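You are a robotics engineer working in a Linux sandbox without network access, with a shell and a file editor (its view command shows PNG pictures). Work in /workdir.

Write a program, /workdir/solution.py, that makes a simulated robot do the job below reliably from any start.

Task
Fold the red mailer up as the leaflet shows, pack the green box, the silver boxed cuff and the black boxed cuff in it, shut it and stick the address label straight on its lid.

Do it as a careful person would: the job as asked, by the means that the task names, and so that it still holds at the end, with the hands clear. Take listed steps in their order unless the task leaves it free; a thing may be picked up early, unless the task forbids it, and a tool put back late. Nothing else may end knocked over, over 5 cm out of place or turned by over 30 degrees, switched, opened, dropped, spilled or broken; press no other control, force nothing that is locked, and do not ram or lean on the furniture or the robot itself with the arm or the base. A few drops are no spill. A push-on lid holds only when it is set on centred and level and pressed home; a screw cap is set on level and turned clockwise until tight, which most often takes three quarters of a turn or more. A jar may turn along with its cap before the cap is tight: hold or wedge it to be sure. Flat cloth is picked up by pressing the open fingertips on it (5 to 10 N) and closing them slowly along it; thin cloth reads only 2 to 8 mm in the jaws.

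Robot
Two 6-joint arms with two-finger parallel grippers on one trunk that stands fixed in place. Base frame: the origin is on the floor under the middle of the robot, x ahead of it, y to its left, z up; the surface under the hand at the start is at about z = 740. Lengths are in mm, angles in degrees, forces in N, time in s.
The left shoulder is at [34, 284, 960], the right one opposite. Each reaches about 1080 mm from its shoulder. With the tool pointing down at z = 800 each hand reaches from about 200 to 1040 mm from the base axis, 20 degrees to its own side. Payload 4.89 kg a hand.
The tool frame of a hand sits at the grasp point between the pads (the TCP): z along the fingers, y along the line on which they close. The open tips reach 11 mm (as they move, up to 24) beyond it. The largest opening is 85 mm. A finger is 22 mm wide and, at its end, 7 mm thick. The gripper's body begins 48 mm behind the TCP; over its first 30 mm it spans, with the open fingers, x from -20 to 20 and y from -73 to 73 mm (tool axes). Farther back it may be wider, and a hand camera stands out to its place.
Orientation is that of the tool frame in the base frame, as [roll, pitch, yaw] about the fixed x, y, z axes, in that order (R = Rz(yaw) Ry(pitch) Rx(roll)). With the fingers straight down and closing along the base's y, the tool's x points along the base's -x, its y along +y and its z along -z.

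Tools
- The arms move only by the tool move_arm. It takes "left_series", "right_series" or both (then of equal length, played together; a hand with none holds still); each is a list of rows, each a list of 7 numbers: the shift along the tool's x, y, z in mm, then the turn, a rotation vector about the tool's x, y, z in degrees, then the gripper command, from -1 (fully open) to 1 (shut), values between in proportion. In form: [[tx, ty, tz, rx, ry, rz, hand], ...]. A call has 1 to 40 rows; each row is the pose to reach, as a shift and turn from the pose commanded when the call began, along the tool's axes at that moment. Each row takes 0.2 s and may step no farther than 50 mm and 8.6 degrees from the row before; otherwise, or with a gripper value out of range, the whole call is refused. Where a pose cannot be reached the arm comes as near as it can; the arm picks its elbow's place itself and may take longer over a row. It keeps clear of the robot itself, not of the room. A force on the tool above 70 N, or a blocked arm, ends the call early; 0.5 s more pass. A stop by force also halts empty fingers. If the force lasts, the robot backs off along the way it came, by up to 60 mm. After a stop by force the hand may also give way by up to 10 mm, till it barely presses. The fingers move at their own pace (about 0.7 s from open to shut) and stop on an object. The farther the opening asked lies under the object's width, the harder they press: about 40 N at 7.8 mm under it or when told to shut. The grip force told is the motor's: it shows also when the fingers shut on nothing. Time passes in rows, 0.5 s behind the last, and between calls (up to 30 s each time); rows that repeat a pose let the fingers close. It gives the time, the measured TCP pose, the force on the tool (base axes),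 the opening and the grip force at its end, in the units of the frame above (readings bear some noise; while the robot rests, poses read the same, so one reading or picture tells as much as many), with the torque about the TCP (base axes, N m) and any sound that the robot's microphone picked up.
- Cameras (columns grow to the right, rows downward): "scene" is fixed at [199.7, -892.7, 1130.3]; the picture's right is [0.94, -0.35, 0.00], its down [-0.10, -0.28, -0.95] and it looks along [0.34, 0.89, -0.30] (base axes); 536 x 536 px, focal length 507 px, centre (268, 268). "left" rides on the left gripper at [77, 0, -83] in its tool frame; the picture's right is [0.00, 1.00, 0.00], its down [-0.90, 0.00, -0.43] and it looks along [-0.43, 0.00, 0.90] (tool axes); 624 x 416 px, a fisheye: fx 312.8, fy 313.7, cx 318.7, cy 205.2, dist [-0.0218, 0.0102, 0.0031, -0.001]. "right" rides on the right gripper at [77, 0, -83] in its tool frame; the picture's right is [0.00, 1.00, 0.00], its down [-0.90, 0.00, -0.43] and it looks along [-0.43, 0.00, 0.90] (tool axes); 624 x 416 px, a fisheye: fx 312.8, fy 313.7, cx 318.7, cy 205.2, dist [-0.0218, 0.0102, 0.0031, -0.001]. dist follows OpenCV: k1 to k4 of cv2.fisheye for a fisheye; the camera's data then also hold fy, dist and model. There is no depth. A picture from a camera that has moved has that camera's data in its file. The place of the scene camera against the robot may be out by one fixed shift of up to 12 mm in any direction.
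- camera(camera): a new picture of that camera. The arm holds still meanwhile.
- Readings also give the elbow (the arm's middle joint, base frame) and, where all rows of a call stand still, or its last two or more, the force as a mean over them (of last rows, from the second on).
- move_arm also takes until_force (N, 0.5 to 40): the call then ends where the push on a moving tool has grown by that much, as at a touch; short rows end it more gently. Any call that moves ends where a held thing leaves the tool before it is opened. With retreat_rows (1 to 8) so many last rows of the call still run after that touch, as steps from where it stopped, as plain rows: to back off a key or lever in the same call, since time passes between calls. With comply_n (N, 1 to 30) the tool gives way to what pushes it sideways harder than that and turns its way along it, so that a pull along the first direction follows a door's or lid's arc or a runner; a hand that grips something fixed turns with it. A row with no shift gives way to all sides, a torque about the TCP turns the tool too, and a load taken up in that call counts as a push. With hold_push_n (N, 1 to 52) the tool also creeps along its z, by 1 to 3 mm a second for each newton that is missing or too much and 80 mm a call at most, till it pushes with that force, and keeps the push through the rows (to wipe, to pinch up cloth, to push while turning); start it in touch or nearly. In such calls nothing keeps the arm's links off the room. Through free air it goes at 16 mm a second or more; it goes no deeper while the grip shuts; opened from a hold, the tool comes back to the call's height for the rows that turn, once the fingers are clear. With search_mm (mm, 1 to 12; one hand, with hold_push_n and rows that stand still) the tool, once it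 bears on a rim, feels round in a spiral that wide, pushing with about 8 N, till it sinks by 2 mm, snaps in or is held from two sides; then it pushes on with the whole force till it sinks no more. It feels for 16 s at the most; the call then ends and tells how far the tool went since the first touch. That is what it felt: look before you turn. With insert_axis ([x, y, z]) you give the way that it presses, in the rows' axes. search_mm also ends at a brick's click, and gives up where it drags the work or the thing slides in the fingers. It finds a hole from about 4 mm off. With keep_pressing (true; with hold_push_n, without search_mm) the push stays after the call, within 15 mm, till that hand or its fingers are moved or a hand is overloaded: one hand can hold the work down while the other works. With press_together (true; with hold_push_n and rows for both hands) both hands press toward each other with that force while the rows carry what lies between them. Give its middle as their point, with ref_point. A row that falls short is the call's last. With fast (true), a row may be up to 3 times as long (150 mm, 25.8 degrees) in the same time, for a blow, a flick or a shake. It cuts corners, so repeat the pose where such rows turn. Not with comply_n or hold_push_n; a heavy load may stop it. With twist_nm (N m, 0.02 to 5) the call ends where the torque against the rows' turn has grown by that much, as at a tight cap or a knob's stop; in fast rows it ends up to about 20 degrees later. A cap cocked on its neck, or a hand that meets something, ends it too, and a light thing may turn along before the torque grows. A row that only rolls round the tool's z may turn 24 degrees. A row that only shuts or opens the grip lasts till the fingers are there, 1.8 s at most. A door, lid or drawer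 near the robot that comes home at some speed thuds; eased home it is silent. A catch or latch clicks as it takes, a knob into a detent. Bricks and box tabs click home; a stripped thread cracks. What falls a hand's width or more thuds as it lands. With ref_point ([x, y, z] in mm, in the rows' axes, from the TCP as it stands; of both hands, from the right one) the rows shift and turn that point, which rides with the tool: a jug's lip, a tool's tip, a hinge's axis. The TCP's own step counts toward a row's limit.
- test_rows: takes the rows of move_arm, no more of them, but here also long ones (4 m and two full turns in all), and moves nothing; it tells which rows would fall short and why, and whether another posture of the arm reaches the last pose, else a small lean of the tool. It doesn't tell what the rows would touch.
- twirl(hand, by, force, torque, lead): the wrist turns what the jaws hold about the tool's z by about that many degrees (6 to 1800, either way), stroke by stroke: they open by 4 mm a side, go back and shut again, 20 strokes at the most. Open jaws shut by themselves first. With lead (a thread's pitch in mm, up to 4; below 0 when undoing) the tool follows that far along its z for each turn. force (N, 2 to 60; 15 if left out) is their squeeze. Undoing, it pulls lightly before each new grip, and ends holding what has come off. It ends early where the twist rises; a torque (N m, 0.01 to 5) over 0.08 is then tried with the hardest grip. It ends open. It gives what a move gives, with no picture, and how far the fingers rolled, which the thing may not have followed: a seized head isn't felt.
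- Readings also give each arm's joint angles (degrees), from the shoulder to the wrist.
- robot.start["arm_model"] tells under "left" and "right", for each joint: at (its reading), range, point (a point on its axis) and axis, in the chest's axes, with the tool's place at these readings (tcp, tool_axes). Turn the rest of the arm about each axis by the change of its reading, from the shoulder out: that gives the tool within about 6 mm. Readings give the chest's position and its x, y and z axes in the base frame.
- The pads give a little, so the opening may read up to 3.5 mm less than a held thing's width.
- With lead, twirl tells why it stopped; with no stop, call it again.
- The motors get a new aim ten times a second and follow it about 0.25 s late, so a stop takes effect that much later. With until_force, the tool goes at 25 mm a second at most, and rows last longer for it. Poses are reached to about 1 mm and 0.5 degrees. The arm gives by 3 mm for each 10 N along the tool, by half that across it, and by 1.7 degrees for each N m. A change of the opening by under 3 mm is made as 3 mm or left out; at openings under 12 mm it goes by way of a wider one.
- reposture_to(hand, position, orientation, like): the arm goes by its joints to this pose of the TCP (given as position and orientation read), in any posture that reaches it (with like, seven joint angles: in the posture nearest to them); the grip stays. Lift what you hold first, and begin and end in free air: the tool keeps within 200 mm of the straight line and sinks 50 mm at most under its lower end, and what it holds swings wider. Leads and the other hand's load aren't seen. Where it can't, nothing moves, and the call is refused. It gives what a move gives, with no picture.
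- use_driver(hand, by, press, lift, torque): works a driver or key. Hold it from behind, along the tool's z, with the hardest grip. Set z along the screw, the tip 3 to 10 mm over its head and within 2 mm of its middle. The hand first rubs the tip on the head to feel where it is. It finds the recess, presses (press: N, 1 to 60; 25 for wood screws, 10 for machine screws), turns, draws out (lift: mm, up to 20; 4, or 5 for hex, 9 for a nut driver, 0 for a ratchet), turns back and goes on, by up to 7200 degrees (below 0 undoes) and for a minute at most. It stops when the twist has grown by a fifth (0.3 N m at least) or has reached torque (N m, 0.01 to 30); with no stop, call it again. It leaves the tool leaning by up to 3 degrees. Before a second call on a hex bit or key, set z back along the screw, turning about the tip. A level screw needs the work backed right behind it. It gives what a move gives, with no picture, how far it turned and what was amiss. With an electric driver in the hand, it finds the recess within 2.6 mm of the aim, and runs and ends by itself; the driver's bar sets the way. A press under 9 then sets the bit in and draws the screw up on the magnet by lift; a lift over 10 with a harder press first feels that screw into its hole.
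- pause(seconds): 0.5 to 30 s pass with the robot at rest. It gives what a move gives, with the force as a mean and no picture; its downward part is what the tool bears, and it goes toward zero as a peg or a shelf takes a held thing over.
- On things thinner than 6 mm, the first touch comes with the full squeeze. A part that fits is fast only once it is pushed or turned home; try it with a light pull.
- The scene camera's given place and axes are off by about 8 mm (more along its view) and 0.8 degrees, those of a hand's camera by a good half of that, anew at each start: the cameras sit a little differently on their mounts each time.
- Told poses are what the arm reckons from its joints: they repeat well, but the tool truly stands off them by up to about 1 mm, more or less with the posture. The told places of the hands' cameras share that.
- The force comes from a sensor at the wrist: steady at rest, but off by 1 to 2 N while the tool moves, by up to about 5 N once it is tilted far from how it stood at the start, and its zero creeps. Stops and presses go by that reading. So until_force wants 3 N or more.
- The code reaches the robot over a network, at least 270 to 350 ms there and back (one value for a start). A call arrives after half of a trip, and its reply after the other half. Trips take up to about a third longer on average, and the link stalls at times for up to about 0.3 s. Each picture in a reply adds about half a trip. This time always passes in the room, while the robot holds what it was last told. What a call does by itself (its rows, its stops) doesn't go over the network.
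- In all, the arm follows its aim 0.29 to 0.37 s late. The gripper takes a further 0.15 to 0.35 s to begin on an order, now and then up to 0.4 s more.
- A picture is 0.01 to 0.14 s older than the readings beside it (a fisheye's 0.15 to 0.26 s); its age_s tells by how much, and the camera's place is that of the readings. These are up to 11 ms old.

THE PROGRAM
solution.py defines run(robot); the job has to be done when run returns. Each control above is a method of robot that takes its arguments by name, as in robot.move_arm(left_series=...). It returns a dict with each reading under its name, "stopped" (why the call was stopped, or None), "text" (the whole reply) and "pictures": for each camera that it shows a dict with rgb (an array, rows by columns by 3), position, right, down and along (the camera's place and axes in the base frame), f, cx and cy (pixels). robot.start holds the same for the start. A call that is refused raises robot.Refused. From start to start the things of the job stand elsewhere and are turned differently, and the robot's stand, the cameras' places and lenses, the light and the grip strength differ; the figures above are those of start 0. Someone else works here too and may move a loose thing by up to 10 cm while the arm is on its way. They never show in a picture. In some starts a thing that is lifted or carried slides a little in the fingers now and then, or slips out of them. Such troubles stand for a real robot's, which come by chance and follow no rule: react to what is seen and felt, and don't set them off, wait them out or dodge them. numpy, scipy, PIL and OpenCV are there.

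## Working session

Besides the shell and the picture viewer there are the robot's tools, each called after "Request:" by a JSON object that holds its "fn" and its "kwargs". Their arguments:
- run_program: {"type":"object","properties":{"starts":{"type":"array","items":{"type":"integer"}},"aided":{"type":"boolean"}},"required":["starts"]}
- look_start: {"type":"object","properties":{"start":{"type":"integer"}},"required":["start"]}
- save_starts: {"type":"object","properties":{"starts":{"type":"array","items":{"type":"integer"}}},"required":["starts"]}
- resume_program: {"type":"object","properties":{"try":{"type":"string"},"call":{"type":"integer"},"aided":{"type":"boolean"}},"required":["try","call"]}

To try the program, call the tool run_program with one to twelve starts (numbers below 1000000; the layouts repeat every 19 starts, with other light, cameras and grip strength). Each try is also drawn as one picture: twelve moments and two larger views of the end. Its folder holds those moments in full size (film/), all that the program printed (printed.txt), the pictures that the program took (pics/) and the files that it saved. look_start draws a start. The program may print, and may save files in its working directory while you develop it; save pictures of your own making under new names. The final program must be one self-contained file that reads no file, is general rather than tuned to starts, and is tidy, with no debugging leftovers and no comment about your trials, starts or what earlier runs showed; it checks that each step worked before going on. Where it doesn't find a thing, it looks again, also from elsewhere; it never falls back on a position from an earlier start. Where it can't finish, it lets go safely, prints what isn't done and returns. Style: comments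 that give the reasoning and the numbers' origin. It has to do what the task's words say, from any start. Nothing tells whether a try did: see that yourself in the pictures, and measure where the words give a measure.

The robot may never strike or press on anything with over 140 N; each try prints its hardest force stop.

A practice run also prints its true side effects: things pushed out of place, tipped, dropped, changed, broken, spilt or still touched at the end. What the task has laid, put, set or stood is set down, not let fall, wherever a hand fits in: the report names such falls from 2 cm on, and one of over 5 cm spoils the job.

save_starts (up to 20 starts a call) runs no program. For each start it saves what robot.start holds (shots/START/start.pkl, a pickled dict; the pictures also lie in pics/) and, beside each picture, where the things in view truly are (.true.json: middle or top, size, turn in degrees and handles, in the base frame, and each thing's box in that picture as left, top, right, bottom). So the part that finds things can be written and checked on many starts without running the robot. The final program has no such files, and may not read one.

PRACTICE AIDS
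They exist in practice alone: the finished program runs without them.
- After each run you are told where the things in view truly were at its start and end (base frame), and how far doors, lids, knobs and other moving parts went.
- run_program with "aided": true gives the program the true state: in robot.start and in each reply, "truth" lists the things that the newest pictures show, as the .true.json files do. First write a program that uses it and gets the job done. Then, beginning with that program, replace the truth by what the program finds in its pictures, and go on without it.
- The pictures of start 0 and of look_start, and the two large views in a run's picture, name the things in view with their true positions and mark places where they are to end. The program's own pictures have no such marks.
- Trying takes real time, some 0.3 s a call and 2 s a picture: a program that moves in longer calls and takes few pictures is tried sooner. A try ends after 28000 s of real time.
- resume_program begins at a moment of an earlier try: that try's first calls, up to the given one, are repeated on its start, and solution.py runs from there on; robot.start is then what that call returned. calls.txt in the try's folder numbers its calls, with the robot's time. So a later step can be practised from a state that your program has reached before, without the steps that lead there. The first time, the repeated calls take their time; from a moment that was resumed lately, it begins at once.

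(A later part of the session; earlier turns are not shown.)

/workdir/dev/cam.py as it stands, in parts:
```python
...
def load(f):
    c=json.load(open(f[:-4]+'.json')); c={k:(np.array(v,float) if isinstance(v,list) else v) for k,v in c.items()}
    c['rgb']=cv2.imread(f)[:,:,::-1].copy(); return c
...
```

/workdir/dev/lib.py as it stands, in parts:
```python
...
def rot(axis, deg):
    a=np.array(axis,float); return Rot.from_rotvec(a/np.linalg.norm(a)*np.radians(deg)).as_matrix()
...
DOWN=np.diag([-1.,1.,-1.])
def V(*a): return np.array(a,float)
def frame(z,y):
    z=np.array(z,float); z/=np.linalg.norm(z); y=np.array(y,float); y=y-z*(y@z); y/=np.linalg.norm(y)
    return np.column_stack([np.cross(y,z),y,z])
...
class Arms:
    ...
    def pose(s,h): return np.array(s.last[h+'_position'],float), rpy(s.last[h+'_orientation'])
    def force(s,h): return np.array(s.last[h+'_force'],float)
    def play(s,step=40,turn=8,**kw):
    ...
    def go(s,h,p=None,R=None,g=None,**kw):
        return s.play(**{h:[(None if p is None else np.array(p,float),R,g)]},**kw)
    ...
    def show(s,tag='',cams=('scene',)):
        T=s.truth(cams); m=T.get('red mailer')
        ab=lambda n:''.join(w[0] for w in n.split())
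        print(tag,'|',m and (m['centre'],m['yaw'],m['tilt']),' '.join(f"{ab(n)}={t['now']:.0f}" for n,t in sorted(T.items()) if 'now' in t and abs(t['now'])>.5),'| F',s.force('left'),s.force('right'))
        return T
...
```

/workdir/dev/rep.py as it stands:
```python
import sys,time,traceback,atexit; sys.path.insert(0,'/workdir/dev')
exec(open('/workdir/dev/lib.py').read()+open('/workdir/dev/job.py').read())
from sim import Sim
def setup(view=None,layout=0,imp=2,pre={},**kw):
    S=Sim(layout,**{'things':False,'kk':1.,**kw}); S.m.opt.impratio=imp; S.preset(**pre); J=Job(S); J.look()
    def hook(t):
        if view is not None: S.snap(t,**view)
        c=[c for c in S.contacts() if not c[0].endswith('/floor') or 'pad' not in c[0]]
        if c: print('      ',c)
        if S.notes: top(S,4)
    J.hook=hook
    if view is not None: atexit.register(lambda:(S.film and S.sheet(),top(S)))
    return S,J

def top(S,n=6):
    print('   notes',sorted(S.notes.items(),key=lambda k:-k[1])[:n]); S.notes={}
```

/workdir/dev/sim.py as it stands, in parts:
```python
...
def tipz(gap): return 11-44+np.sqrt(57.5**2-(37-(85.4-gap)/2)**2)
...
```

```bash
cd /workdir && cat dev/job.py && cat tmp/e.py
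```

```text
HAND={1:'left',-1:'right'}
def cs(a): return np.cos(np.radians(a)),np.sin(np.radians(a))
class Job(Arms):
    def __init__(s,robot):
        super().__init__(robot); s.hook=None; s.z0={'left':0.,'right':0.}
    def look(s,tag='',cams=('scene',)):
        T=s.show(tag,cams); m=T.get('red mailer')
        if m and m['tilt']<3: s.o=V(*m['centre'][:2],740); s.M=rot(Z,m['yaw']+90)
        if s.hook: s.hook(tag)
        s.T=T; return T
    def tip(s,p,R,g=0,off=(0,0)):
        """waypoint that puts the point off (tool x, y) of the fingertips' plane at p; p, R in the mailer frame"""
        R=s.M@R; return (s.o+s.M@V(*p)-R@V(*off,tipz(g)),R,g)
    def where(s,h,off=(0,0)):
        p,R=s.pose(h); return s.M.T@(p+R@V(*off,tipz(min(85,s.last[h+'_finger_gap'])))-s.o)
    def run(s,h,ws,**kw): return s.play(**{h:ws},**kw)
    def rise(s,h,z=150):
        p,R=s.cmd[h]; s.go(h,V(p[0],p[1],max(p[2],740+z)))
    def hold(s,h,x,y,R,g=0,n=15):
        s.run(h,[s.tip((x,y,120),R,g),s.tip((x,y,16),R,g)])
        s.run(h,[s.tip((x,y,-6),R,g)],until_force=5)
        s.run(h,[(None,)]*6,hold_push_n=n,keep_pressing=True,insert_axis=[float(v) for v in (s.M@R).T@-Z])
    def rub(s,h,E,u,r,R,pre=6,top=48,n=4,shrink=2):
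        off=(0,7*np.sign(u@R[:,1])); at=lambda d,z:s.tip(E+u*d+Z*z,R,0,off)
        s.run(h,[at(-8,120),at(-8,8)]); s.run(h,[at(-8,-6)],until_force=3); z0=s.where(h,off)[2]+.3
        s.run(h,[at(-6,z0+.8),at(-3,z0)]); d=-3; F0=s.force(h)
        while -(s.force(h)-F0)@s.M@u<pre and d<10: d+=1; s.run(h,[at(d,z0)])
        print('   rub z0',round(z0,1),'d',d,s.where(h,off),s.force(h))
        s.run(h,[at(d+r-(r-shrink*k/n)*cs(top*k/n)[0],z0+(r-shrink*k/n)*cs(top*k/n)[1]) for k in range(1,n+1)],turn=8)
    def ear(s,sd,e,wall,top=160,z=22,r=45):
        """sd side, e=-1 front +1 back"""
        h=HAND[sd]; c,sn=cs(wall); up=V(e*c,0,sn); inn=V(-e*sn,0,c); H=V(e*66.5,sd*110,1.5)
        def at(a,zz=z,rr=r):
            c,sn=cs(a); d=V(0,sd,0)*c+inn*sn; nrm=V(0,sd,0)*sn-inn*c
            R=rot(Y,-e*np.interp(a,[60,150],[0,18]))@rot(X,-sd*np.interp(a,[60,150],[42,20]))@DOWN
            p=H+up*zz+d*rr+nrm*(1.5+11*abs(nrm[0])+5*abs(nrm[1])); p[2]=zz
            return s.tip(p,R)
        s.run(h,[at(-40,110,r+60),at(-40)]+[at(a) for a in np.arange(-30,top+1,10)],step=30)
        return at
    def straddle(s,sd,depth=38):
        h=HAND[sd]; R=DOWN
        def at(y,z,g): return s.tip((0,sd*y,z),R,g,(0,-sd*g/2))
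        return at
    def two(s,sd,yo,zo,tilt,g):
        return s.tip((0,sd*yo,zo),rot(X,-sd*tilt)@DOWN,g,(0,sd*g/2))
    def inner(s,sd,y,z,tilt,g):
        return s.tip((0,sd*y,z),rot(X,-sd*tilt)@DOWN,g,(0,-sd*(g/2+7)))
    def catch(s,h,E,u,r,pre=6,top=56,n=4,shrink=2,cam=-X,g=78,depth=28):
        """rub a flap up with the outer finger's pad and end gripping it upright; u points from its edge to its hinge"""
        R0=frame(-Z,u)
        if R0[:,0]@cam<0: R0=frame(-Z,-u)
        sg=np.sign(u@R0[:,1]); R=rot(np.cross(Z,u),-3.5)@R0
        off=(0,-sg*g/2); at=lambda d,z,R=R,g=g:s.tip(E+u*d+Z*z,R,g,(0,-sg*g/2))
        s.run(h,[at(-8,120),at(-8,8)]); s.run(h,[at(-8,-6)],until_force=3); z0=s.where(h,off)[2]+.3
        s.run(h,[at(-6,z0+.8),at(-3,z0)]); d=-3; F0=s.force(h)
        while -(s.force(h)-F0)@s.M@u<pre and d<10: d+=1; s.run(h,[at(d,z0)])
        print('   rub z0',round(z0,1),'d',d,s.where(h,off),s.force(h))
        s.run(h,[at(d+r-(r-shrink*k/n)*cs(top*k/n)[0],z0+(r-shrink*k/n)*cs(top*k/n)[1]) for k in range(1,n+1)])
        s.show('rubbed',(h,))
        s.run(h,[at(d+r*.6,r*.8),at(d+r*.8,r*.72,R0),at(r-1.5,r-depth,R0,40),at(r-1.5,r-depth,R0,4),at(r,r-depth,R0,0),(None,)])
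    def side(s,sd,log=lambda t:0):
        h=HAND[sd]; G=lambda y,z,g:s.tip((0,sd*y,z),DOWN,g)
        s.catch(h,V(0,sd*277,0),-sd*Y,80); log('grip')
        s.run(h,[G(113+84*cs(a)[0],52+79*cs(a)[1],0) for a in range(10,91,10)]); log('up')
        s.run(h,[G(113,131,50),G(135,175,70)]); log('free')
        i=lambda *a:s.inner(sd,*a); two=lambda *a:s.two(sd,*a)
        s.run(h,[i(240,165,35,0),i(215,22,35,0),i(175,22,35,0)]+[i(114.5+58*cs(a)[0],58*cs(a)[1],35,0) for a in (30,45,60,75,88)]); log('up')
        s.run(h,[i(116,72,40,25),i(113,82,45,50),i(102,96,45,50),two(115,58,45,55)]); log('two')
    def roll(s,sd,log=lambda t:0):
        h=HAND[sd]; two=lambda *a:s.two(sd,*a)
        for t,g,z in ((20,60,62),(10,55,58),(5,52,53),(0,50,48),(0,42,46),(0,35,44),(0,20,42)):
            s.run(h,[two(114.5,z,t,g)]); log(f'{t} {g}')
            if s.force(h)[2]>22: return False
        r=s.run(h,[two(109.5,42,0,0)]*2); print(r['text'][-200:]); log('pinch'); print(s.last[h+'_finger_gap'])
        s.run(h,[two(125,50,0,30)]*2); log('open')
    def scoop(s,h,E,u,r,pre=4,top=40,n=3,shrink=1.5,cam=-X,g=78,depth=28,log=lambda t:0,rub=True):
        """rub a flap up a little, get the outer finger under it and end gripping it upright; u points from its edge to its hinge"""
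        R0=frame(-Z,u)
        if R0[:,0]@cam<0: R0=frame(-Z,-u)
        sg=np.sign(u@R0[:,1]); off=(0,-sg*g/2)
        at=lambda d,z,t=3.5,g=g:s.tip(E+u*d+Z*z,rot(np.cross(Z,u),-t)@R0,g,(0,-sg*g/2))
        if rub:
            s.run(h,[at(-8,120),at(-8,8)]); s.run(h,[at(-8,-6)],until_force=3); z0=s.where(h,off)[2]+.3
            s.run(h,[at(-6,z0+.8),at(-3,z0)]); d=-3; F0=s.force(h)
            while -(s.force(h)-F0)@s.M@u<pre and d<10: d+=1; s.run(h,[at(d,z0)])
            print('   rub z0',round(z0,1),'d',d,s.where(h,off),s.force(h))
            s.run(h,[at(d+r-(r-shrink*k/n)*cs(top*k/n)[0],z0+(r-shrink*k/n)*cs(top*k/n)[1]) for k in range(1,n+1)])
            log('rubbed')
        s.run(h,[at(-8,r*.6,12),at(-10,20,30),at(-4,7,40)]); log('back')
        s.run(h,[at(14,7,40),at(26,18,40)]); log('under')
        return at
    def upper(s,sd,y,z,tilt,g):
        return s.tip((0,sd*y,z),rot(X,-sd*tilt)@DOWN,g,(0,-sd*(g/2+3.5)))
    def side2(s,sd,log=lambda t:0,rub=True):
        h=HAND[sd]
        at=s.scoop(h,V(0,sd*277,0),-sd*Y,80,log=log,rub=rub)
        P=lambda a,r,t,g=78:at(164-r*cs(a)[0],r*cs(a)[1],t,g)
        s.run(h,[P(20,135,40),P(35,130,40),P(50,125,35),P(65,122,35),P(80,120,35),P(95,118,35),P(106,113,35,45)]); log('over')
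        s.run(h,[P(95,118,35,45),P(85,122,35),P(65,130,35),P(50,150,35),P(45,190,40)]); log('free')
        u=lambda a,r,t,g=66:s.upper(sd,113+r*cs(a)[0],r*cs(a)[1],t,g)
        s.run(h,[u(40,165,45),u(45,125,45),u(60,118,45),u(75,116,45)]); log('75')
        s.run(h,[u(90,115,45),u(105,113,45)]); log('105')
        s.run(h,[s.two(sd,117,60,42,64)]); log('two')
    def roll2(s,sd,log=lambda t:0):
        h=HAND[sd]; two=lambda *a:s.two(sd,*a)
        for t,g,z in ((25,58,62),(12,52,58),(4,46,52),(0,38,46),(0,24,40),(0,13,34)):
            s.run(h,[two(116,z,t,g)]); log(f'{t} {g}')
            if s.force(h)[2]>30: return False
        s.run(h,[two(116,19,0,13)]); log('low')
        s.run(h,[(None,)]*6,hold_push_n=25); log('25')
        r=s.run(h,[(None,None,5)]*2); log('shut')
        r=s.run(h,[(None,)]*10,hold_push_n=50); print('click' in r['text']); log('50')
        s.run(h,[two(120,30,0,24),two(120,100,0,24)]); log('out')
def run(robot,J=None):
    J=J or Job(robot); C=('left',); T=J.look('start',('scene','left','right'))
    J.play(left=[J.tip((60,220,200),DOWN)],right=[J.tip((45,-40,200),DOWN)])
    J.hold('right',48,-55,DOWN,0,20)
    at=J.scoop('left',V(100,170,0),-Y,60,top=45,log=lambda t:J.look(t,C))
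    P=lambda a,r,t,g=78:at(60-r*cs(a)[0],r*cs(a)[1],t,g)
    for top in (90,130):
        J.run('left',[P(a,38,35,78 if a<100 else 40) for a in np.arange(40,top+1,10)]); J.look(f'max',C)
        J.run('left',[P(a,38,35) for a in np.arange(top-10,19,-10)]); J.look('rest',C)
```

View /workdir/start0/pics/000_scene.png

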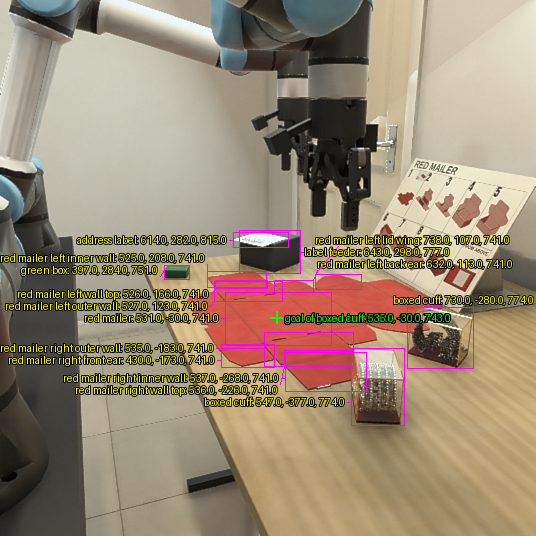

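```bash
cd /workdir && cat dev/kin.py dev/cam.py dev/tile.py dev/top.py; ls tmp | head -80; ls runs; nproc; python3 -c "
import json
print(json.dumps(json.load(open('shots/0/pics/000_scene.true.json')))[:5000])"
```

```text
import numpy as np
from scipy.spatial.transform import Rotation as Rot
class Kin:
    """FK/IK of one arm from start['arm_model'] (mm, degrees)."""
    def __init__(s,start,h):
        m=start['arm_model'][h]; k=[0,1,3,4,5,6]
        C=np.array(start['chest axes']).T; c=np.array(start['chest position'])
        s.at=np.array(m['at'])[k]; s.range=np.array(m['range'])[k]
        s.pt=np.array(m['point'])[k]@C.T+c; s.ax=np.array(m['axis'])[k]@C.T; s.ax/=np.linalg.norm(s.ax,axis=1)[:,None]
        s.tcp=C@m['tcp']+c; s.R=C@np.array(m['tool_axes']).T
    def fk(s,q):
        R=np.eye(3); t=np.zeros(3); P=[]; A=[]
        Rs=Rot.from_rotvec(s.ax*np.radians(q-s.at)[:,None]).as_matrix()
        for p,a,Ri in zip(s.pt,s.ax,Rs):
            P.append(R@p+t); A.append(R@a); t=t+R@(p-Ri@p); R=R@Ri
        return R@s.tcp+t,R@s.R,np.array(P),np.array(A)
    def ik(s,p,R,q):
        q=np.array(q,float)
        for _ in range(40):
            p0,R0,P,A=s.fk(q); e=np.r_[p-p0,200*Rot.from_matrix(R@R0.T).as_rotvec()]
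            if np.abs(e).max()<.05: break
            J=np.vstack([np.cross(A,p0-P).T,200*A.T])
            d=np.degrees(J.T@np.linalg.solve(J@J.T+4*np.eye(6),e)); d*=min(1,15/np.abs(d).max())
            q=np.clip(q+d,*s.range.T)
        return q,np.abs(e).max()
    def capsules(s,q):
        p,R,P,A=s.fk(q); u=(P[1]-P[0]); u/=np.linalg.norm(u); z=R[:,2]
        C=P[5]-z*100; v=C-P[4]; v/=np.linalg.norm(v); w=P[4]-P[3]; w/=np.linalg.norm(w)
        return [(P[1],P[2]+u*131,55),(P[2]+u*131,P[2],58),(P[2],P[3],40),(P[3]-w*20,P[4],42),(P[4]-v*20,C,42),(C-z*15,C+z*75,42)]
import numpy as np, cv2, json
def load(f):
    c=json.load(open(f[:-4]+'.json')); c={k:(np.array(v,float) if isinstance(v,list) else v) for k,v in c.items()}
    c['rgb']=cv2.imread(f)[:,:,::-1].copy(); return c
def project(c,P):
    d=np.asarray(P,float)-c['position']; x=d@c['right']; y=d@c['down']; z=d@c['along']
    if c.get('model')=='fisheye':
        r=np.hypot(x,y)+1e-9; t=np.arctan2(r,z); k=c['dist']; t2=t*t
        td=t*(1+t2*(k[0]+t2*(k[1]+t2*(k[2]+t2*k[3]))))
        return np.stack([c['cx']+c['f']*td*x/r,c['cy']+c['fy']*td*y/r],-1)
    return np.stack([c['cx']+c['f']*x/z,c['cy']+c['f']*y/z],-1)
def ray(c,uv):
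    uv=np.asarray(uv,float); x=(uv[...,0]-c['cx'])/c['f']; y=(uv[...,1]-c['cy'])/c.get('fy',c['f'])
    if c.get('model')=='fisheye':
        td=np.hypot(x,y)+1e-9; t=td.copy(); k=c['dist']
        for _ in range(8):
            t2=t*t; t=td/(1+t2*(k[0]+t2*(k[1]+t2*(k[2]+t2*k[3]))))
        x,y,z=x/td*np.sin(t),y/td*np.sin(t),np.cos(t)
    else: z=np.ones_like(x)
    return x[...,None]*c['right']+y[...,None]*c['down']+z[...,None]*c['along']
def onz(c,uv,z):
    d=ray(c,uv); return c['position']+d*((z-c['position'][2])/d[...,2])[...,None]
def rectify(c,o,ex,ey,xr,yr,res):
    xs=np.arange(xr[0],xr[1],res); ys=np.arange(yr[0],yr[1],res)
    P=np.array(o,float)+xs[None,:,None]*np.array(ex,float)+ys[:,None,None]*np.array(ey,float)
    uv=project(c,P).astype(np.float32)
    return cv2.remap(c['rgb'],uv[...,0],uv[...,1],cv2.INTER_CUBIC)
import sys,cv2,numpy as np
# usage: tile.py out ncols scale files...
out,nc,sc=sys.argv[1],int(sys.argv[2]),float(sys.argv[3])
ims=[]
for f in sys.argv[4:]:
    im=cv2.imread(f); im=cv2.resize(im,None,fx=sc,fy=sc,interpolation=cv2.INTER_CUBIC if sc>1 else cv2.INTER_AREA)
    cv2.putText(im,f.split('/')[-1],(4,14),0,0.45,(0,255,255),1); ims.append(im)
H=max(i.shape[0] for i in ims); W=max(i.shape[1] for i in ims)
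nr=(len(ims)+nc-1)//nc; T=np.zeros((nr*H,nc*W,3),np.uint8)
for k,im in enumerate(ims): T[k//nc*H:k//nc*H+im.shape[0],k%nc*W:k%nc*W+im.shape[1]]=im
cv2.imwrite(out,T)
import sys; sys.path.insert(0,'dev')
from cam import *
import glob
ims=[]
for s in range(19):
    c=load(f'shots/{s}/pics/000_scene.png')
    im=rectify(c,(0,0,740),(0,-1,0),(-1,0,0),(-650,650),(-1150,-50),4.)[:,:,::-1].copy()
    T={}
    for f in glob.glob(f'shots/{s}/pics/*.true.json'):
        for t in json.load(open(f))['things']:
            T[t['name']+(str(t['centre'][:2]) if 'cuff' in t['name'] else '')]=t
    px=lambda p:np.array([(650-p[1])/4,(1150-p[0])/4])
    for k,t in T.items():
        if 'size' in t and 'centre' in t:
            a=np.radians(t['yaw']); u=np.array([np.cos(a),np.sin(a)])*t['size'][0]/2; v=np.array([-np.sin(a),np.cos(a)])*t['size'][1]/2
            o=np.array(t['centre'][:2]); cv2.polylines(im,[np.array([px(o+i*u+j*v) for i,j in((1,1),(1,-1),(-1,-1),(-1,1))]).round().astype(np.int32)],True,(0,255,0),1)
    for x in (200,300): cv2.line(im,tuple(px((x,650)).astype(int)),tuple(px((x,-650)).astype(int)),(255,255,0),1)
    cv2.putText(im,str(s),(4,14),0,.5,(0,255,255),2); ims.append(im)
ims.append(ims[0]*0)
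cv2.imwrite('tmp/a.png',np.vstack([np.hstack(ims[i*5:i*5+5]) for i in range(4)]))
a.png
b.png
e.py
scenes0.png
scenes1.png
t.py
002_start0
003_start0
004_start0
005_start0
006_start0
007_start0
008_start0
009_start0
010_start0
011_start0
012_start0
013_start0
014_start0
015_start0
016_start0
017_start0
018_start0
019_start0
020_start0
021_start0
022_start0
023_start0
024_start0
025_start0
026_start0
027_start0
028_start0
029_start0
030_start1
030_start10
030_start15
030_start20
030_start4
030_start5
2
{"time_s": 0.0, "things": [{"name": "red mailer", "centre": [531.0, -30.0, 741.0], "size": [226.0, 133.0, 3.0], "yaw": -89.0, "tilt": 0, "foot_top_z": [740.0, 743.0], "box": [225, 292, 331, 345]}, {"name": "green box", "centre": [397.0, 284.0, 751.0], "size": [55.0, 40.0, 22.0], "yaw": -23.0, "tilt": 0, "foot_top_z": [740.0, 762.0], "box": [164, 265, 189, 279]}, {"name": "red mailer inside", "top": [535.0, -30.0, 743.0], "size": [182.0, 106.0], "yaw": -89.0}, {"name": "boxed cuff", "centre": [547.0, -377.0, 774.0], "size": [84.0, 58.0, 68.0], "yaw": 65.0, "tilt": 0, "foot_top_z": [740.0, 807.0], "box": [351, 348, 404, 425]}, {"name": "boxed cuff", "centre": [730.0, -280.0, 774.0], "size": [84.0, 58.0, 68.0], "yaw": -57.0, "tilt": 0, "foot_top_z": [740.0, 807.0], "box": [407, 307, 473, 368]}, {"name": "address label", "centre": [614.0, 282.0, 815.0], "size": [100.0, 100.0, 0.0], "yaw": -61.0, "tilt": 0, "foot_top_z": [814.0, 816.0], "box": [233, 232, 288, 247]}, {"name": "red mailer right inner wall", "centre": [537.0, -268.0, 741.0], "handles": [[538.0, -299.0, 741.0]], "moves": "turns", "axis": [-1.0, -0.03, 0.0], "pivot": [536.0, -229.0, 741.0], "now": 0.0, "shut_open": [90.0, 0.0], "box": [285, 352, 366, 391]}, {"name": "label feeder", "centre": [643.0, 298.0, 777.0], "size":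 [120.0, 118.0, 75.0], "yaw": -61.0, "tilt": 0, "foot_top_z": [740.0, 815.0], "box": [239, 230, 300, 273]}, {"name": "red mailer right wall top", "centre": [536.0, -226.0, 741.0], "moves": "turns", "axis": [-1.0, -0.03, 0.0], "pivot": [536.0, -222.0, 741.0], "now": 0.0, "shut_open": [90.0, 0.0], "box": [284, 350, 353, 366]}, {"name": "red mailer left back ear", "centre": [632.0, 113.0, 741.0], "handles": [[627.0, 137.0, 741.0]], "moves": "turns", "axis": [1.0, 0.03, 0.0], "pivot": [635.0, 83.0, 741.0], "now": 0.0, "shut_open": [90.0, 0.0], "box": [274, 280, 313, 292]}, {"name": "red mailer right outer wall", "centre": [535.0, -183.0, 741.0], "moves": "turns", "axis": [-1.0, -0.03, 0.0], "pivot": [534.0, -143.0, 741.0], "now": -0.0, "shut_open": [90.0, 0.0], "box": [264, 332, 353, 366]}, {"name": "red mailer left lid wing", "centre": [738.0, 107.0, 741.0], "handles": [[750.0, 140.0, 741.0]], "moves": "turns", "axis": [1.0, 0.03, 0.0], "pivot": [737.0, 78.0, 741.0], "now": 0.0, "shut_open": [90.0, 0.0], "box": [315, 274, 361, 289]}, {"name": "red mailer left wall top", "centre": [526.0, 166.0, 741.0], "moves": "turns", "axis": [1.0, 0.03, 0.0], "pivot": [526.0, 162.0, 741.0], "now": 0.0, "shut_open": [90.0, 0.0], "box": [215, 280, 267, 288]}, {"name": "red mailer left inner wall", "centre": [525.0, 208.0, 741.0], "handles": [[524.0, 239.0, 741.0]], "moves": "turns", "axis": [1.0, 0.03, 0.0], "pivot": [526.0, 169.0, 741.0], "now": 0.0, "shut_open": [90.0, 0.0], "box": [207, 271, 266, 287]}, {"name": "red mailer right front ear", "centre": [430.0, -173.0, 741.0], "handles": [[435.0, -197.0, 741.0]], "moves": "turns", "axis": [-1.0, -0.03, 0.0], "pivot": [427.0, -143.0, 741.0], "now": -0.0, "shut_open": [90.0, 0.0], "box": [221, 344, 274, 367]}, {"name": "red mailer left outer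 wall", "centre": [527.0, 123.0, 741.0], "moves": "turns", "axis": [1.0, 0.03, 0.0], "pivot": [528.0, 83.0, 741.0], "now": -0.0, "shut_open": [90.0, 0.0], "box": [214, 281, 282, 301]}]}
```

```bash
cd /workdir && python3 dev/top.py && python3 - <<'E'
import json,glob,numpy as np
for s in range(19):
    T={}
    for f in glob.glob(f'shots/{s}/pics/*.true.json'):
        for t in json.load(open(f))['things']:
            T[t['name']+(str(t['centre'][:2]) if 'cuff' in t['name'] else '')]=t
    m=T['red mailer']; o=np.array(m['centre'][:2]); a=np.radians(m['yaw']+90); M=np.array([[np.cos(a),-np.sin(a)],[np.sin(a),np.cos(a)]])
    out=f"{s} M {o} {m['yaw']+90:.0f} |"
    for k,t in sorted(T.items()):
        if 'mailer' not in k and 'centre' in t: out+=f" {k[:5]} {np.array(t['centre'][:2])} {t['yaw']:.0f}"
    print(out)
E
```

```text
0 M [531. -30.] 1 | addre [614. 282.] -61 boxed [ 547. -377.] 65 boxed [ 730. -280.] -57 green [397. 284.] -23 label [643. 298.] -61
1 M [424.  39.] 13 | addre [703. 359.] -117 boxed [ 636. -336.] 158 boxed [ 782. -178.] 49 green [359. 463.] -70 label [732. 344.] -117
2 M [ 436. -102.] 20 | addre [572. 269.] -91 boxed [ 443. -432.] 160 boxed [ 640. -328.] 163 green [417. 234.] 124 label [605. 269.] -91
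3 M [439.  45.] -12 | addre [727. 339.] -86 boxed [ 536. -299.] -179 boxed [ 692. -239.] -17 green [515. 413.] -2 label [760. 341.] -86
4 M [432.   6.] 14 | addre [649. 400.] -108 boxed [ 599. -200.] -14 boxed [ 664. -333.] -27 green [434. 392.] -104 label [680. 390.] -108
5 M [513.  19.] 6 | addre [763. 298.] -88 boxed [ 587. -350.] 19 boxed [ 721. -211.] 14 green [587. 360.] -177 label [796. 299.] -88
6 M [340.  24.] -11 | addre [562. 357.] -81 boxed [ 538. -266.] -115 boxed [720. -99.] -102 green [358. 446.] -142 label [594. 362.] -81
7 M [484.  76.] 5 | addre [608. 394.] -69 boxed [ 604. -258.] 51 boxed [ 756. -280.] 56 green [442. 461.] -111 label [639. 406.] -69
8 M [398.  69.] -20 | addre [583. 359.] -103 boxed [ 561. -337.] 150 boxed [ 654. -167.] -14 green [373. 382.] 106 label [616. 352.] -103
9 M [384. -27.] -5 | addre [547. 261.] -72 boxed [ 318. -380.] -151 boxed [ 571. -386.] 15 green [304. 323.] -159 label [579. 270.] -72
10 M [361.  38.] 4 | addre [588. 347.] -97 boxed [ 404. -318.] -76 boxed [ 677. -226.] -75 green [432. 396.] 25 label [621. 343.] -97
11 M [437.  -4.] -11 | addre [692. 261.] -74 boxed [ 596. -295.] 2 boxed [ 716. -250.] 167 green [396. 329.] 152 label [724. 270.] -74
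12 M [475.  83.] 21 | addre [689. 390.] -84 boxed [ 551. -240.] 25 boxed [ 719. -143.] -84 green [483. 493.] -173 label [721. 394.] -84
13 M [465.  92.] -9 | addre [640. 377.] -109 boxed [ 611. -147.] -9 boxed [ 808. -237.] -97 green [406. 416.] -115 label [672. 366.] -109
14 M [434. 114.] -11 | addre [628. 382.] -79 boxed [ 528. -321.] -136 boxed [ 572. -170.] 127 green [336. 371.] -71 label [660. 388.] -79
15 M [425.  14.] 10 | addre [648. 276.] -69 boxed [ 688. -419.] 96 boxed [ 712. -228.] -120 green [415. 380.] -72 label [679. 288.] -69
16 M [520.  25.] 6 | addre [749. 339.] -126 boxed [ 610. -350.] -69 boxed [ 827. -272.] 99 green [539. 394.] -62 label [776. 319.] -126
17 M [439. 121.] 16 | addre [663. 391.] -80 boxed [ 600. -274.] 5 boxed [ 627. -159.] 122 green [465. 478.] -92 label [695. 396.] -80
18 M [345.  -6.] -11 | addre [548. 310.] -88 boxed [ 375. -322.] -151 boxed [ 647. -252.] -124 green [335. 355.] -29 label [581. 312.] -88
```

View /workdir/tmp/a.png

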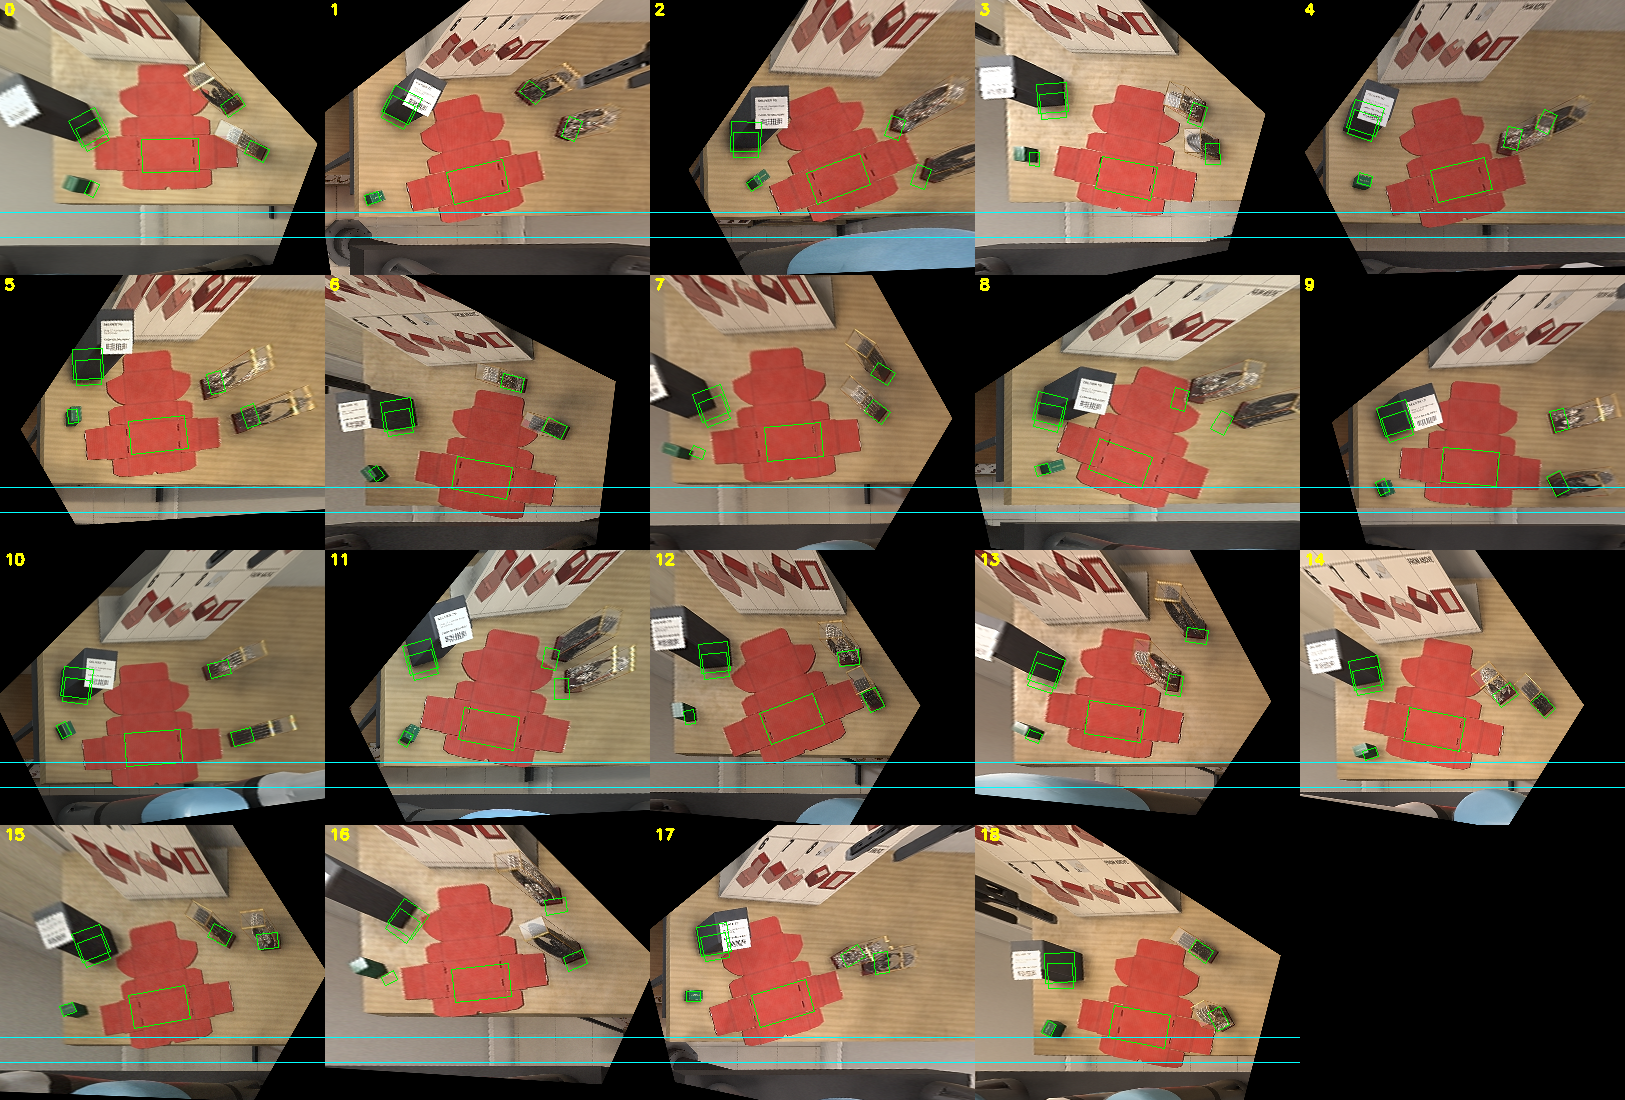

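```bash
cd /workdir && for r in 016 022; do echo "== $r"; sed -n '/^def run/,$p' runs/${r}_start0/solution.py; cat runs/${r}_start0/printed.txt | cut -c1-220 | head -30; done; sed -n '/^def run/,$p' runs/015_start0/solution.py
```

```text
== 016
def run(robot):
    A=Arms(robot)
    M=rot(Z,1.5); o=V(539,-30,740)
    W=lambda x,y,z:o+M@V(x,y,z)
    y=-30; cor=V(0,-7,tipz(0)); hx=-66.5
    def at(a,rad,tilt=-40):
        t=np.radians(a); Rk=M@rot(Y,tilt)@rot(Z,90)@DOWN
        return (W(hx-rad*np.cos(t)-1.5*np.sin(t),y,max(8,1.5+rad*np.sin(t)-1.5*np.cos(t)))-Rk@cor,Rk)
    A.play(right=[at(b,62) for b in (75,65,55)]); A.show('rest',('right',))
    RL=M@rot(X,-35)@rot(Y,15)@rot(Z,-90)@DOWN
    A.go('left',A.cmd['left'][0]+V(0,0,25)); A.go('left',W(55,95,45),RL); A.go('left',W(55,95,10),until_force=5)
    A.play(left=[(None,)]*5,hold_push_n=12,keep_pressing=True,insert_axis=[float(v) for v in RL.T@-Z])
    tl=lambda a:np.interp(a,[55,120,175],[-40,-40,-10])
    for ang in (145,160,175):
        A.play(right=[at(b,62,tl(b)) for b in np.linspace(55,ang,12)]); A.show(f'at {ang}',('right',))
        A.play(right=[at(b,62,tl(b)) for b in np.linspace(ang,55,12)]); A.show(f'   back',('right',))
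    robot.pause(seconds=20); A.show('later',('right',))
rest | ([539.0, -30.0, 741.0], -89.0, 0) fw=70 | F [ 4.3  3.1 14.8] [ 1.6 -1.  -1.2]
at 145 | ([540.0, -31.0, 741.0], -88.0, 0) fw=140 lfe=-9 rfe=-9 | F [-0.1  1.7 11.4] [-4.8 -0.8  4.8]
   back | ([540.0, -31.0, 741.0], -88.0, 0) fw=77 lfe=-1 rfe=-1 | F [ 1.   0.4 10.6] [ 1.7 -1.  -0.8]
at 160 | ([542.0, -31.0, 741.0], -88.0, 0) fw=150 lfe=-34 rfe=-34 | F [ 2.7  2.5 10.6] [-10.2  -1.   19.6]
   back | ([542.0, -31.0, 741.0], -88.0, 0) fw=83 lfe=-19 rfe=-19 | F [ 1.1  2.7 12.5] [ 1.8 -1.  -0.8]
at 175 | ([543.0, -31.0, 741.0], -87.0, 0) fw=162 lfe=-78 rfe=-78 | F [ 1.   4.1 12.3] [-7.3  0.7 25.6]
   back | ([543.0, -31.0, 741.0], -87.0, 0) fw=90 lfe=-39 rfe=-39 | F [ 0.7  4.6 12.3] [ 1.8 -0.9 -0.6]
later | ([543.0, -31.0, 741.0], -87.0, 0) fw=90 lfe=-39 rfe=-39 | F [ 0.7  4.6 12.3] [ 1.8 -0.9 -0.6]
== 022
def run(robot,J=None):
    J=J or Job(robot); C=('left',); J.look('start')
    J.run('right',[(J.cmd['right'][0]+V(-30,0,20),)]); J.rise('right'); J.rise('left')
    J.run('left',[J.tip((0,180,170),DOWN)])
    J.hold('right',0,-45,DOWN,0,20); J.look('held')
    sd,e,wall=1,-1,90
    c,sn=cs(wall); up=V(e*c,0,sn); inn=V(-e*sn,0,c); H=V(e*66.5,sd*110,1.5)
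    def at(a,zz=22,rr=45):
        c,sn=cs(a); d=V(0,sd,0)*c+inn*sn; nrm=V(0,sd,0)*sn-inn*c
        R=rot(Y,-e*np.interp(a,[60,150],[0,18]))@rot(X,-sd*np.interp(a,[60,150],[42,20]))@DOWN
        p=H+up*zz+d*rr+nrm*(1.5+11*abs(nrm[0])+5*abs(nrm[1])); p[2]=zz
        return J.tip(p,R)
    J.run('left',[at(-70,110,100),at(-70)]+[at(a) for a in np.arange(-60,171,10)],step=30); J.look('ear max',C)
    J.run('left',[at(120),at(120,130)]); J.look('ear rest',C)
    R=rot(X,-20)@DOWN
    J.run('left',[J.tip((-120,80,130),R),J.tip((-120,80,45),R),J.tip((-70,80,45),R),J.tip((-110,80,45),R),J.tip((-110,80,130),R)]); J.look('ear')
    log=lambda t:J.look(t,C)
    J.side(1,log); J.roll(1,log); J.look('end')
start | ([543.0, -31.0, 741.0], -87.0, 0) fw=90 lfe=-39 rfe=-39 | F [ 0.6  4.6 12.6] [ 1.9 -0.8 -0.8]
held | ([543.0, -31.0, 741.0], -87.0, 0) fw=90 lfe=-39 rfe=-39 | F [ 0.1 -0.2  0.8] [-4.5 -2.3 19.8]
ear max | ([543.0, -31.0, 741.0], -87.0, 0) fw=82 lfe=168 rfe=-39 | F [ 0.9  1.7 -0.4] [-4.3 -2.3 19.8]
ear rest | ([543.0, -31.0, 741.0], -87.0, 0) fw=82 lfe=89 rfe=-39 | F [-0.1  1.2  0.2] [-3.5 -2.6 19. ]
ear | ([543.0, -31.0, 741.0], -87.0, 0) fw=90 lfe=89 rfe=-39 | F [0.  0.6 0.6] [-3.5 -2.6 19.4]
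   rub z0 -0.2 d 5 [  0.4 275.    0.8] [0.4 9.  0.3]
rubbed | ([543.0, -33.0, 741.0], -87.0, 0) fw=90 lfe=89 liw=40 lwt=17 rfe=-39 | F [-1.3  4.   3.8] [-3.3 -3.9 19.1]
grip | ([543.0, -33.0, 741.0], -87.0, 0) fw=90 lfe=89 liw=93 lwt=-1 rfe=-39 | F [-14.4  -2.1  61.2] [ 0.8 -3.  18.9]
Traceback (most recent call last):
  File "solution.py", line 155, in run
    J.side(1,log); J.roll(1,log); J.look('end')
    ~~~~~~^^^^^^^
  File "solution.py", line 126, in side
    s.run(h,[G(113+84*cs(a)[0],52+79*cs(a)[1],0) for a in range(10,91,10)]); log('up')
    ~~~~~^^^^^^^^^^^^^^^^^^^^^^^^^^^^^^^^^^^^^^^^^^^^^^^^^^^^^^^^^^^^^^^^^^
  File "solution.py", line 78, in run
    def run(s,h,ws,**kw): return s.play(**{h:ws},**kw)
                                 ~~~~~~^^^^^^^^^^^^^^^
  File "solution.py", line 47, in play
    if 'as much as was asked' not in s.last['stopped']: raise RuntimeError(s.last['stopped'])
                                                        ^^^^^^^^^^^^^^^^^^^^^^^^^^^^^^^^^^^^^
RuntimeError: stopped in row 5 (left hand): the held thing left the tool; the commanded pose is now the measured one
def run(robot):
    A=Arms(robot)
    M=rot(Z,1.5); o=V(540,-30,740)
    W=lambda x,y,z:o+M@V(x,y,z)
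    y=-30; cor=V(0,-7,tipz(0))
    A.show('start',('right',))
    A.go('right',A.cmd['right'][0]+M@V(-3,0,14)); A.show('up',('right',))
    A.go('right',A.cmd['right'][0]+M@V(-70,0,0)); A.show('away',('right',))
    robot.pause(seconds=10); A.show('10 s',('right',))
    hx=-66.5
    def at(a,rad,tilt):
        t=np.radians(a); Rk=M@rot(Y,tilt)@rot(Z,90)@DOWN
        return (W(hx-rad*np.cos(t)-1.5*np.sin(t),y,max(8,1.5+rad*np.sin(t)-1.5*np.cos(t)))-Rk@cor,Rk)
    A.play(right=[at(55,80,-30),at(55,62,-45)]); cur=55
    for ang in (100,115,130):
        A.play(right=[at(b,62,-45) for b in np.arange(cur,ang+1,5)]); A.show(f'at {ang}',('right',))
        A.play(right=[at(b,62,-45) for b in np.arange(ang,ang-46,-5)]); cur=ang-45; A.show(f'   back {cur}',('right',))
    robot.pause(seconds=30); A.show('later',('right',))
```

```bash
cd /workdir && cp dev/job.py dev/job_old.py && cat > dev/job.py <<'E'
HAND={1:'left',-1:'right'}
def cs(a): return np.cos(np.radians(a)),np.sin(np.radians(a))
def unit(v): v=np.array(v,float); return v/np.linalg.norm(v)
def lean(lx=0,ly=0,yaw=0):
    """tool pointing down, its body leaning toward +x by lx and toward +y by ly; yaw 0: camera toward the robot"""
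    a=np.hypot(lx,ly)
    return (rot((-ly,lx,0),a) if a else np.eye(3))@rot(Z,yaw)@DOWN
class Job(Arms):
    def __init__(s,robot):
        super().__init__(robot); s.hook=None; s.cams=('scene',)
    def look(s,tag='',cams=None):
        T=s.show(tag,cams or s.cams); m=T.get('red mailer')
        if m and m['tilt']<3: s.o=V(*m['centre'][:2],740); s.M=rot(Z,m['yaw']+90)
        if s.hook: s.hook(tag)
        s.T=T; return T
    def log(s,tag,cams=None):
        s.show(tag,cams or s.cams)
        if s.hook: s.hook(tag)
    def tip(s,p,R,g=0,off=(0,0)):
        """waypoint that puts the point off (tool x, y) of the fingertips' plane at p; p, R in the mailer frame"""
        R=s.M@R; return (s.o+s.M@V(*p)-R@V(*off,tipz(g)),R,g)
    def where(s,h,off=(0,0)):
        p,R=s.pose(h); return s.M.T@(p+R@V(*off,tipz(min(85,s.last[h+'_finger_gap'])))-s.o)
    def run(s,h,ws,**kw): return s.play(**{h:ws},**kw)
    def rise(s,h,z=150):
        p,R=s.cmd[h]; s.go(h,V(p[0],p[1],max(p[2],740+z)))
    def hold(s,h,x,y,R,n=20,high=120):
        low=7*abs(R[2,1])+11*abs(R[2,0])
        s.run(h,[s.tip((x,y,high),R),s.tip((x,y,14+low),R)])
        s.run(h,[s.tip((x,y,-6),R)],until_force=5)
        s.run(h,[(None,)]*6,hold_push_n=n,keep_pressing=True,insert_axis=[float(v) for v in (s.M@R).T@-Z])
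    def rub(s,h,E,u,r,cam=-X,pre=4,top=45,n=3,shrink=1.5,g=78):
        R0=frame(-Z,u)
        if R0[:,0]@cam<0: R0=frame(-Z,-u)
        sg=np.sign(u@R0[:,1]); off=(0,-sg*g/2)
        at=lambda d,z,t=3.5,g=g:s.tip(E+u*d+Z*z,rot(np.cross(Z,u),-t)@R0,g,(0,-sg*g/2))
        s.run(h,[at(-8,120),at(-8,8)]); s.run(h,[at(-8,-6)],until_force=3); z0=s.where(h,off)[2]+.3
        s.run(h,[at(-6,z0+.8),at(-3,z0)]); d=-3; F0=s.force(h)
        while -(s.force(h)-F0)@s.M@u<pre and d<10: d+=1; s.run(h,[at(d,z0)])
        print('   rub z0',round(z0,1),'d',d,s.where(h,off),s.force(h))
        s.run(h,[at(d+r-(r-shrink*k/n)*cs(top*k/n)[0],z0+(r-shrink*k/n)*cs(top*k/n)[1]) for k in range(1,n+1)])
        s.log('rubbed')
        s.run(h,[at(-8,r*.6,12),at(-10,20,30),at(-4,7,40)])
        return at
    def back_wall(s):
        s.play(left=[s.tip((200,120,200),DOWN)],right=[s.tip((200,-150,200),DOWN,78)])
        s.hold('left',226,20,lean(0,10))
        at=s.rub('right',V(226,-168,0),Y,66)
        s.rise('left',60); s.hold('left',-35,70,lean(-15,40),25,60); s.log('held')
        def under(a,r,y,t):
            c,sn=cs(a); z=V(0,cs(t)[1],-cs(t)[0]); R=frame(z,V(-sn,0,c))
            return s.tip((66.5+r*c,y,r*sn),R,78,(0,-39))
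        s.run('right',[at(14,7,40),at(26,14,42)]); s.log('under')
        for a,r,y,t in ((12,158,-136,45),(30,152,-130,48),(50,145,-126,50),(70,138,-124,52),(90,132,-122,52),(105,130,-122,52),(118,130,-122,52)):
            s.run('right',[under(a,r,y,t)]); s.log(f'{a}')
        s.run('right',[under(a,r,y,t) for a,r,y,t in ((100,130,-122,52),(80,132,-122,52),(60,138,-124,52),(45,138,-130,52),(42,138,-200,52))]); s.log('rest')
E
cat > tmp/t.py <<'E'
exec(open('/workdir/dev/rep.py').read())
S,J=setup(dict(az=-130,el=25,at=(60,-30,100),fov=620),layout=0)
J.back_wall()
E
time python3 tmp/t.py
```

```text
 | ([531.0, -30.0, 741.5], -89.0, 0)  | F [0. 0. 0.] [0. 0. 0.]
   rub z0 0.7 d 2 [ 226.  -167.     0.8] [ 0.3 -5.8 -0. ]
rubbed | ([531.0, -28.2, 741.6], -88.9, 0) rlw=44 | F [-0.   1.7 20. ] [ 0.4 -4.9  3.7]
       [('left pad1/lid', 20.0), ('right pad-1/right lid wing', 6.1)]
held | ([530.8, -28.0, 741.6], -88.9, 0) low=1 rlw=18 | F [ 0.  -0.1 25.1] [ 0. -0. -0.]
under | ([531.0, -27.9, 741.6], -88.8, 0) low=1 rlw=28 | F [-0.   0.1 25. ] [ 0.2 -0.7 -0.1]
       [('right pad-1/right lid wing', 0.9)]
12 | ([531.3, -27.6, 741.6], -88.6, 0) bw=3 low=1 l=2 rlw=36 | F [ 0.   0.1 25.1] [ 0.3 -1.  -0.2]
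       [('right pad-1/right lid wing', 0.9)]
30 | ([531.8, -27.1, 741.6], -88.2, 0) bw=16 low=1 l=10 rlw=42 | F [ 0.   0.3 25. ] [ 0.7 -1.1 -0.2]
       [('right pad-1/right lid wing', 1.1)]
50 | ([532.1, -26.6, 741.6], -87.9, 0) bw=30 l=22 rlw=48 | F [-0.1  0.3 25. ] [ 1.1 -1.1  0.1]
       [('right pad-1/right lid wing', 1.3)]
70 | ([532.1, -26.2, 741.6], -87.8, 0) bw=46 l=31 rlw=53 | F [-0.2  0.4 25. ] [ 1.1 -1.4  0.5]
       [('right pad-1/right lid wing', 1.6)]
90 | ([531.9, -25.9, 741.6], -87.8, 0) bw=62 l=36 rlw=59 | F [-0.2  0.4 25. ] [ 0.9 -1.7  0.8]
       [('right pad-1/right lid wing', 2.0)]
105 | ([531.6, -25.7, 741.6], -87.9, 0) bw=77 l=37 rlw=60 | F [-0.2  0.4 25. ] [ 0.8 -1.8  0.9]
       [('right pad-1/right lid wing', 2.1)]
118 | ([531.0, -25.8, 741.6], -88.2, 0) bw=89 l=37 rlw=60 | F [-0.4  0.3 25. ] [ 0.6 -1.9  0.9]
       [('right pad-1/right lid wing', 2.2)]
rest | ([531.1, -25.5, 741.6], -88.1, 0) bw=31 l=8 rlw=29 | F [-0. -0. 25.] [ 0.  -0.1  0. ]
   notes []
real	0m10.478s
user	0m10.203s
sys	0m0.166s
```

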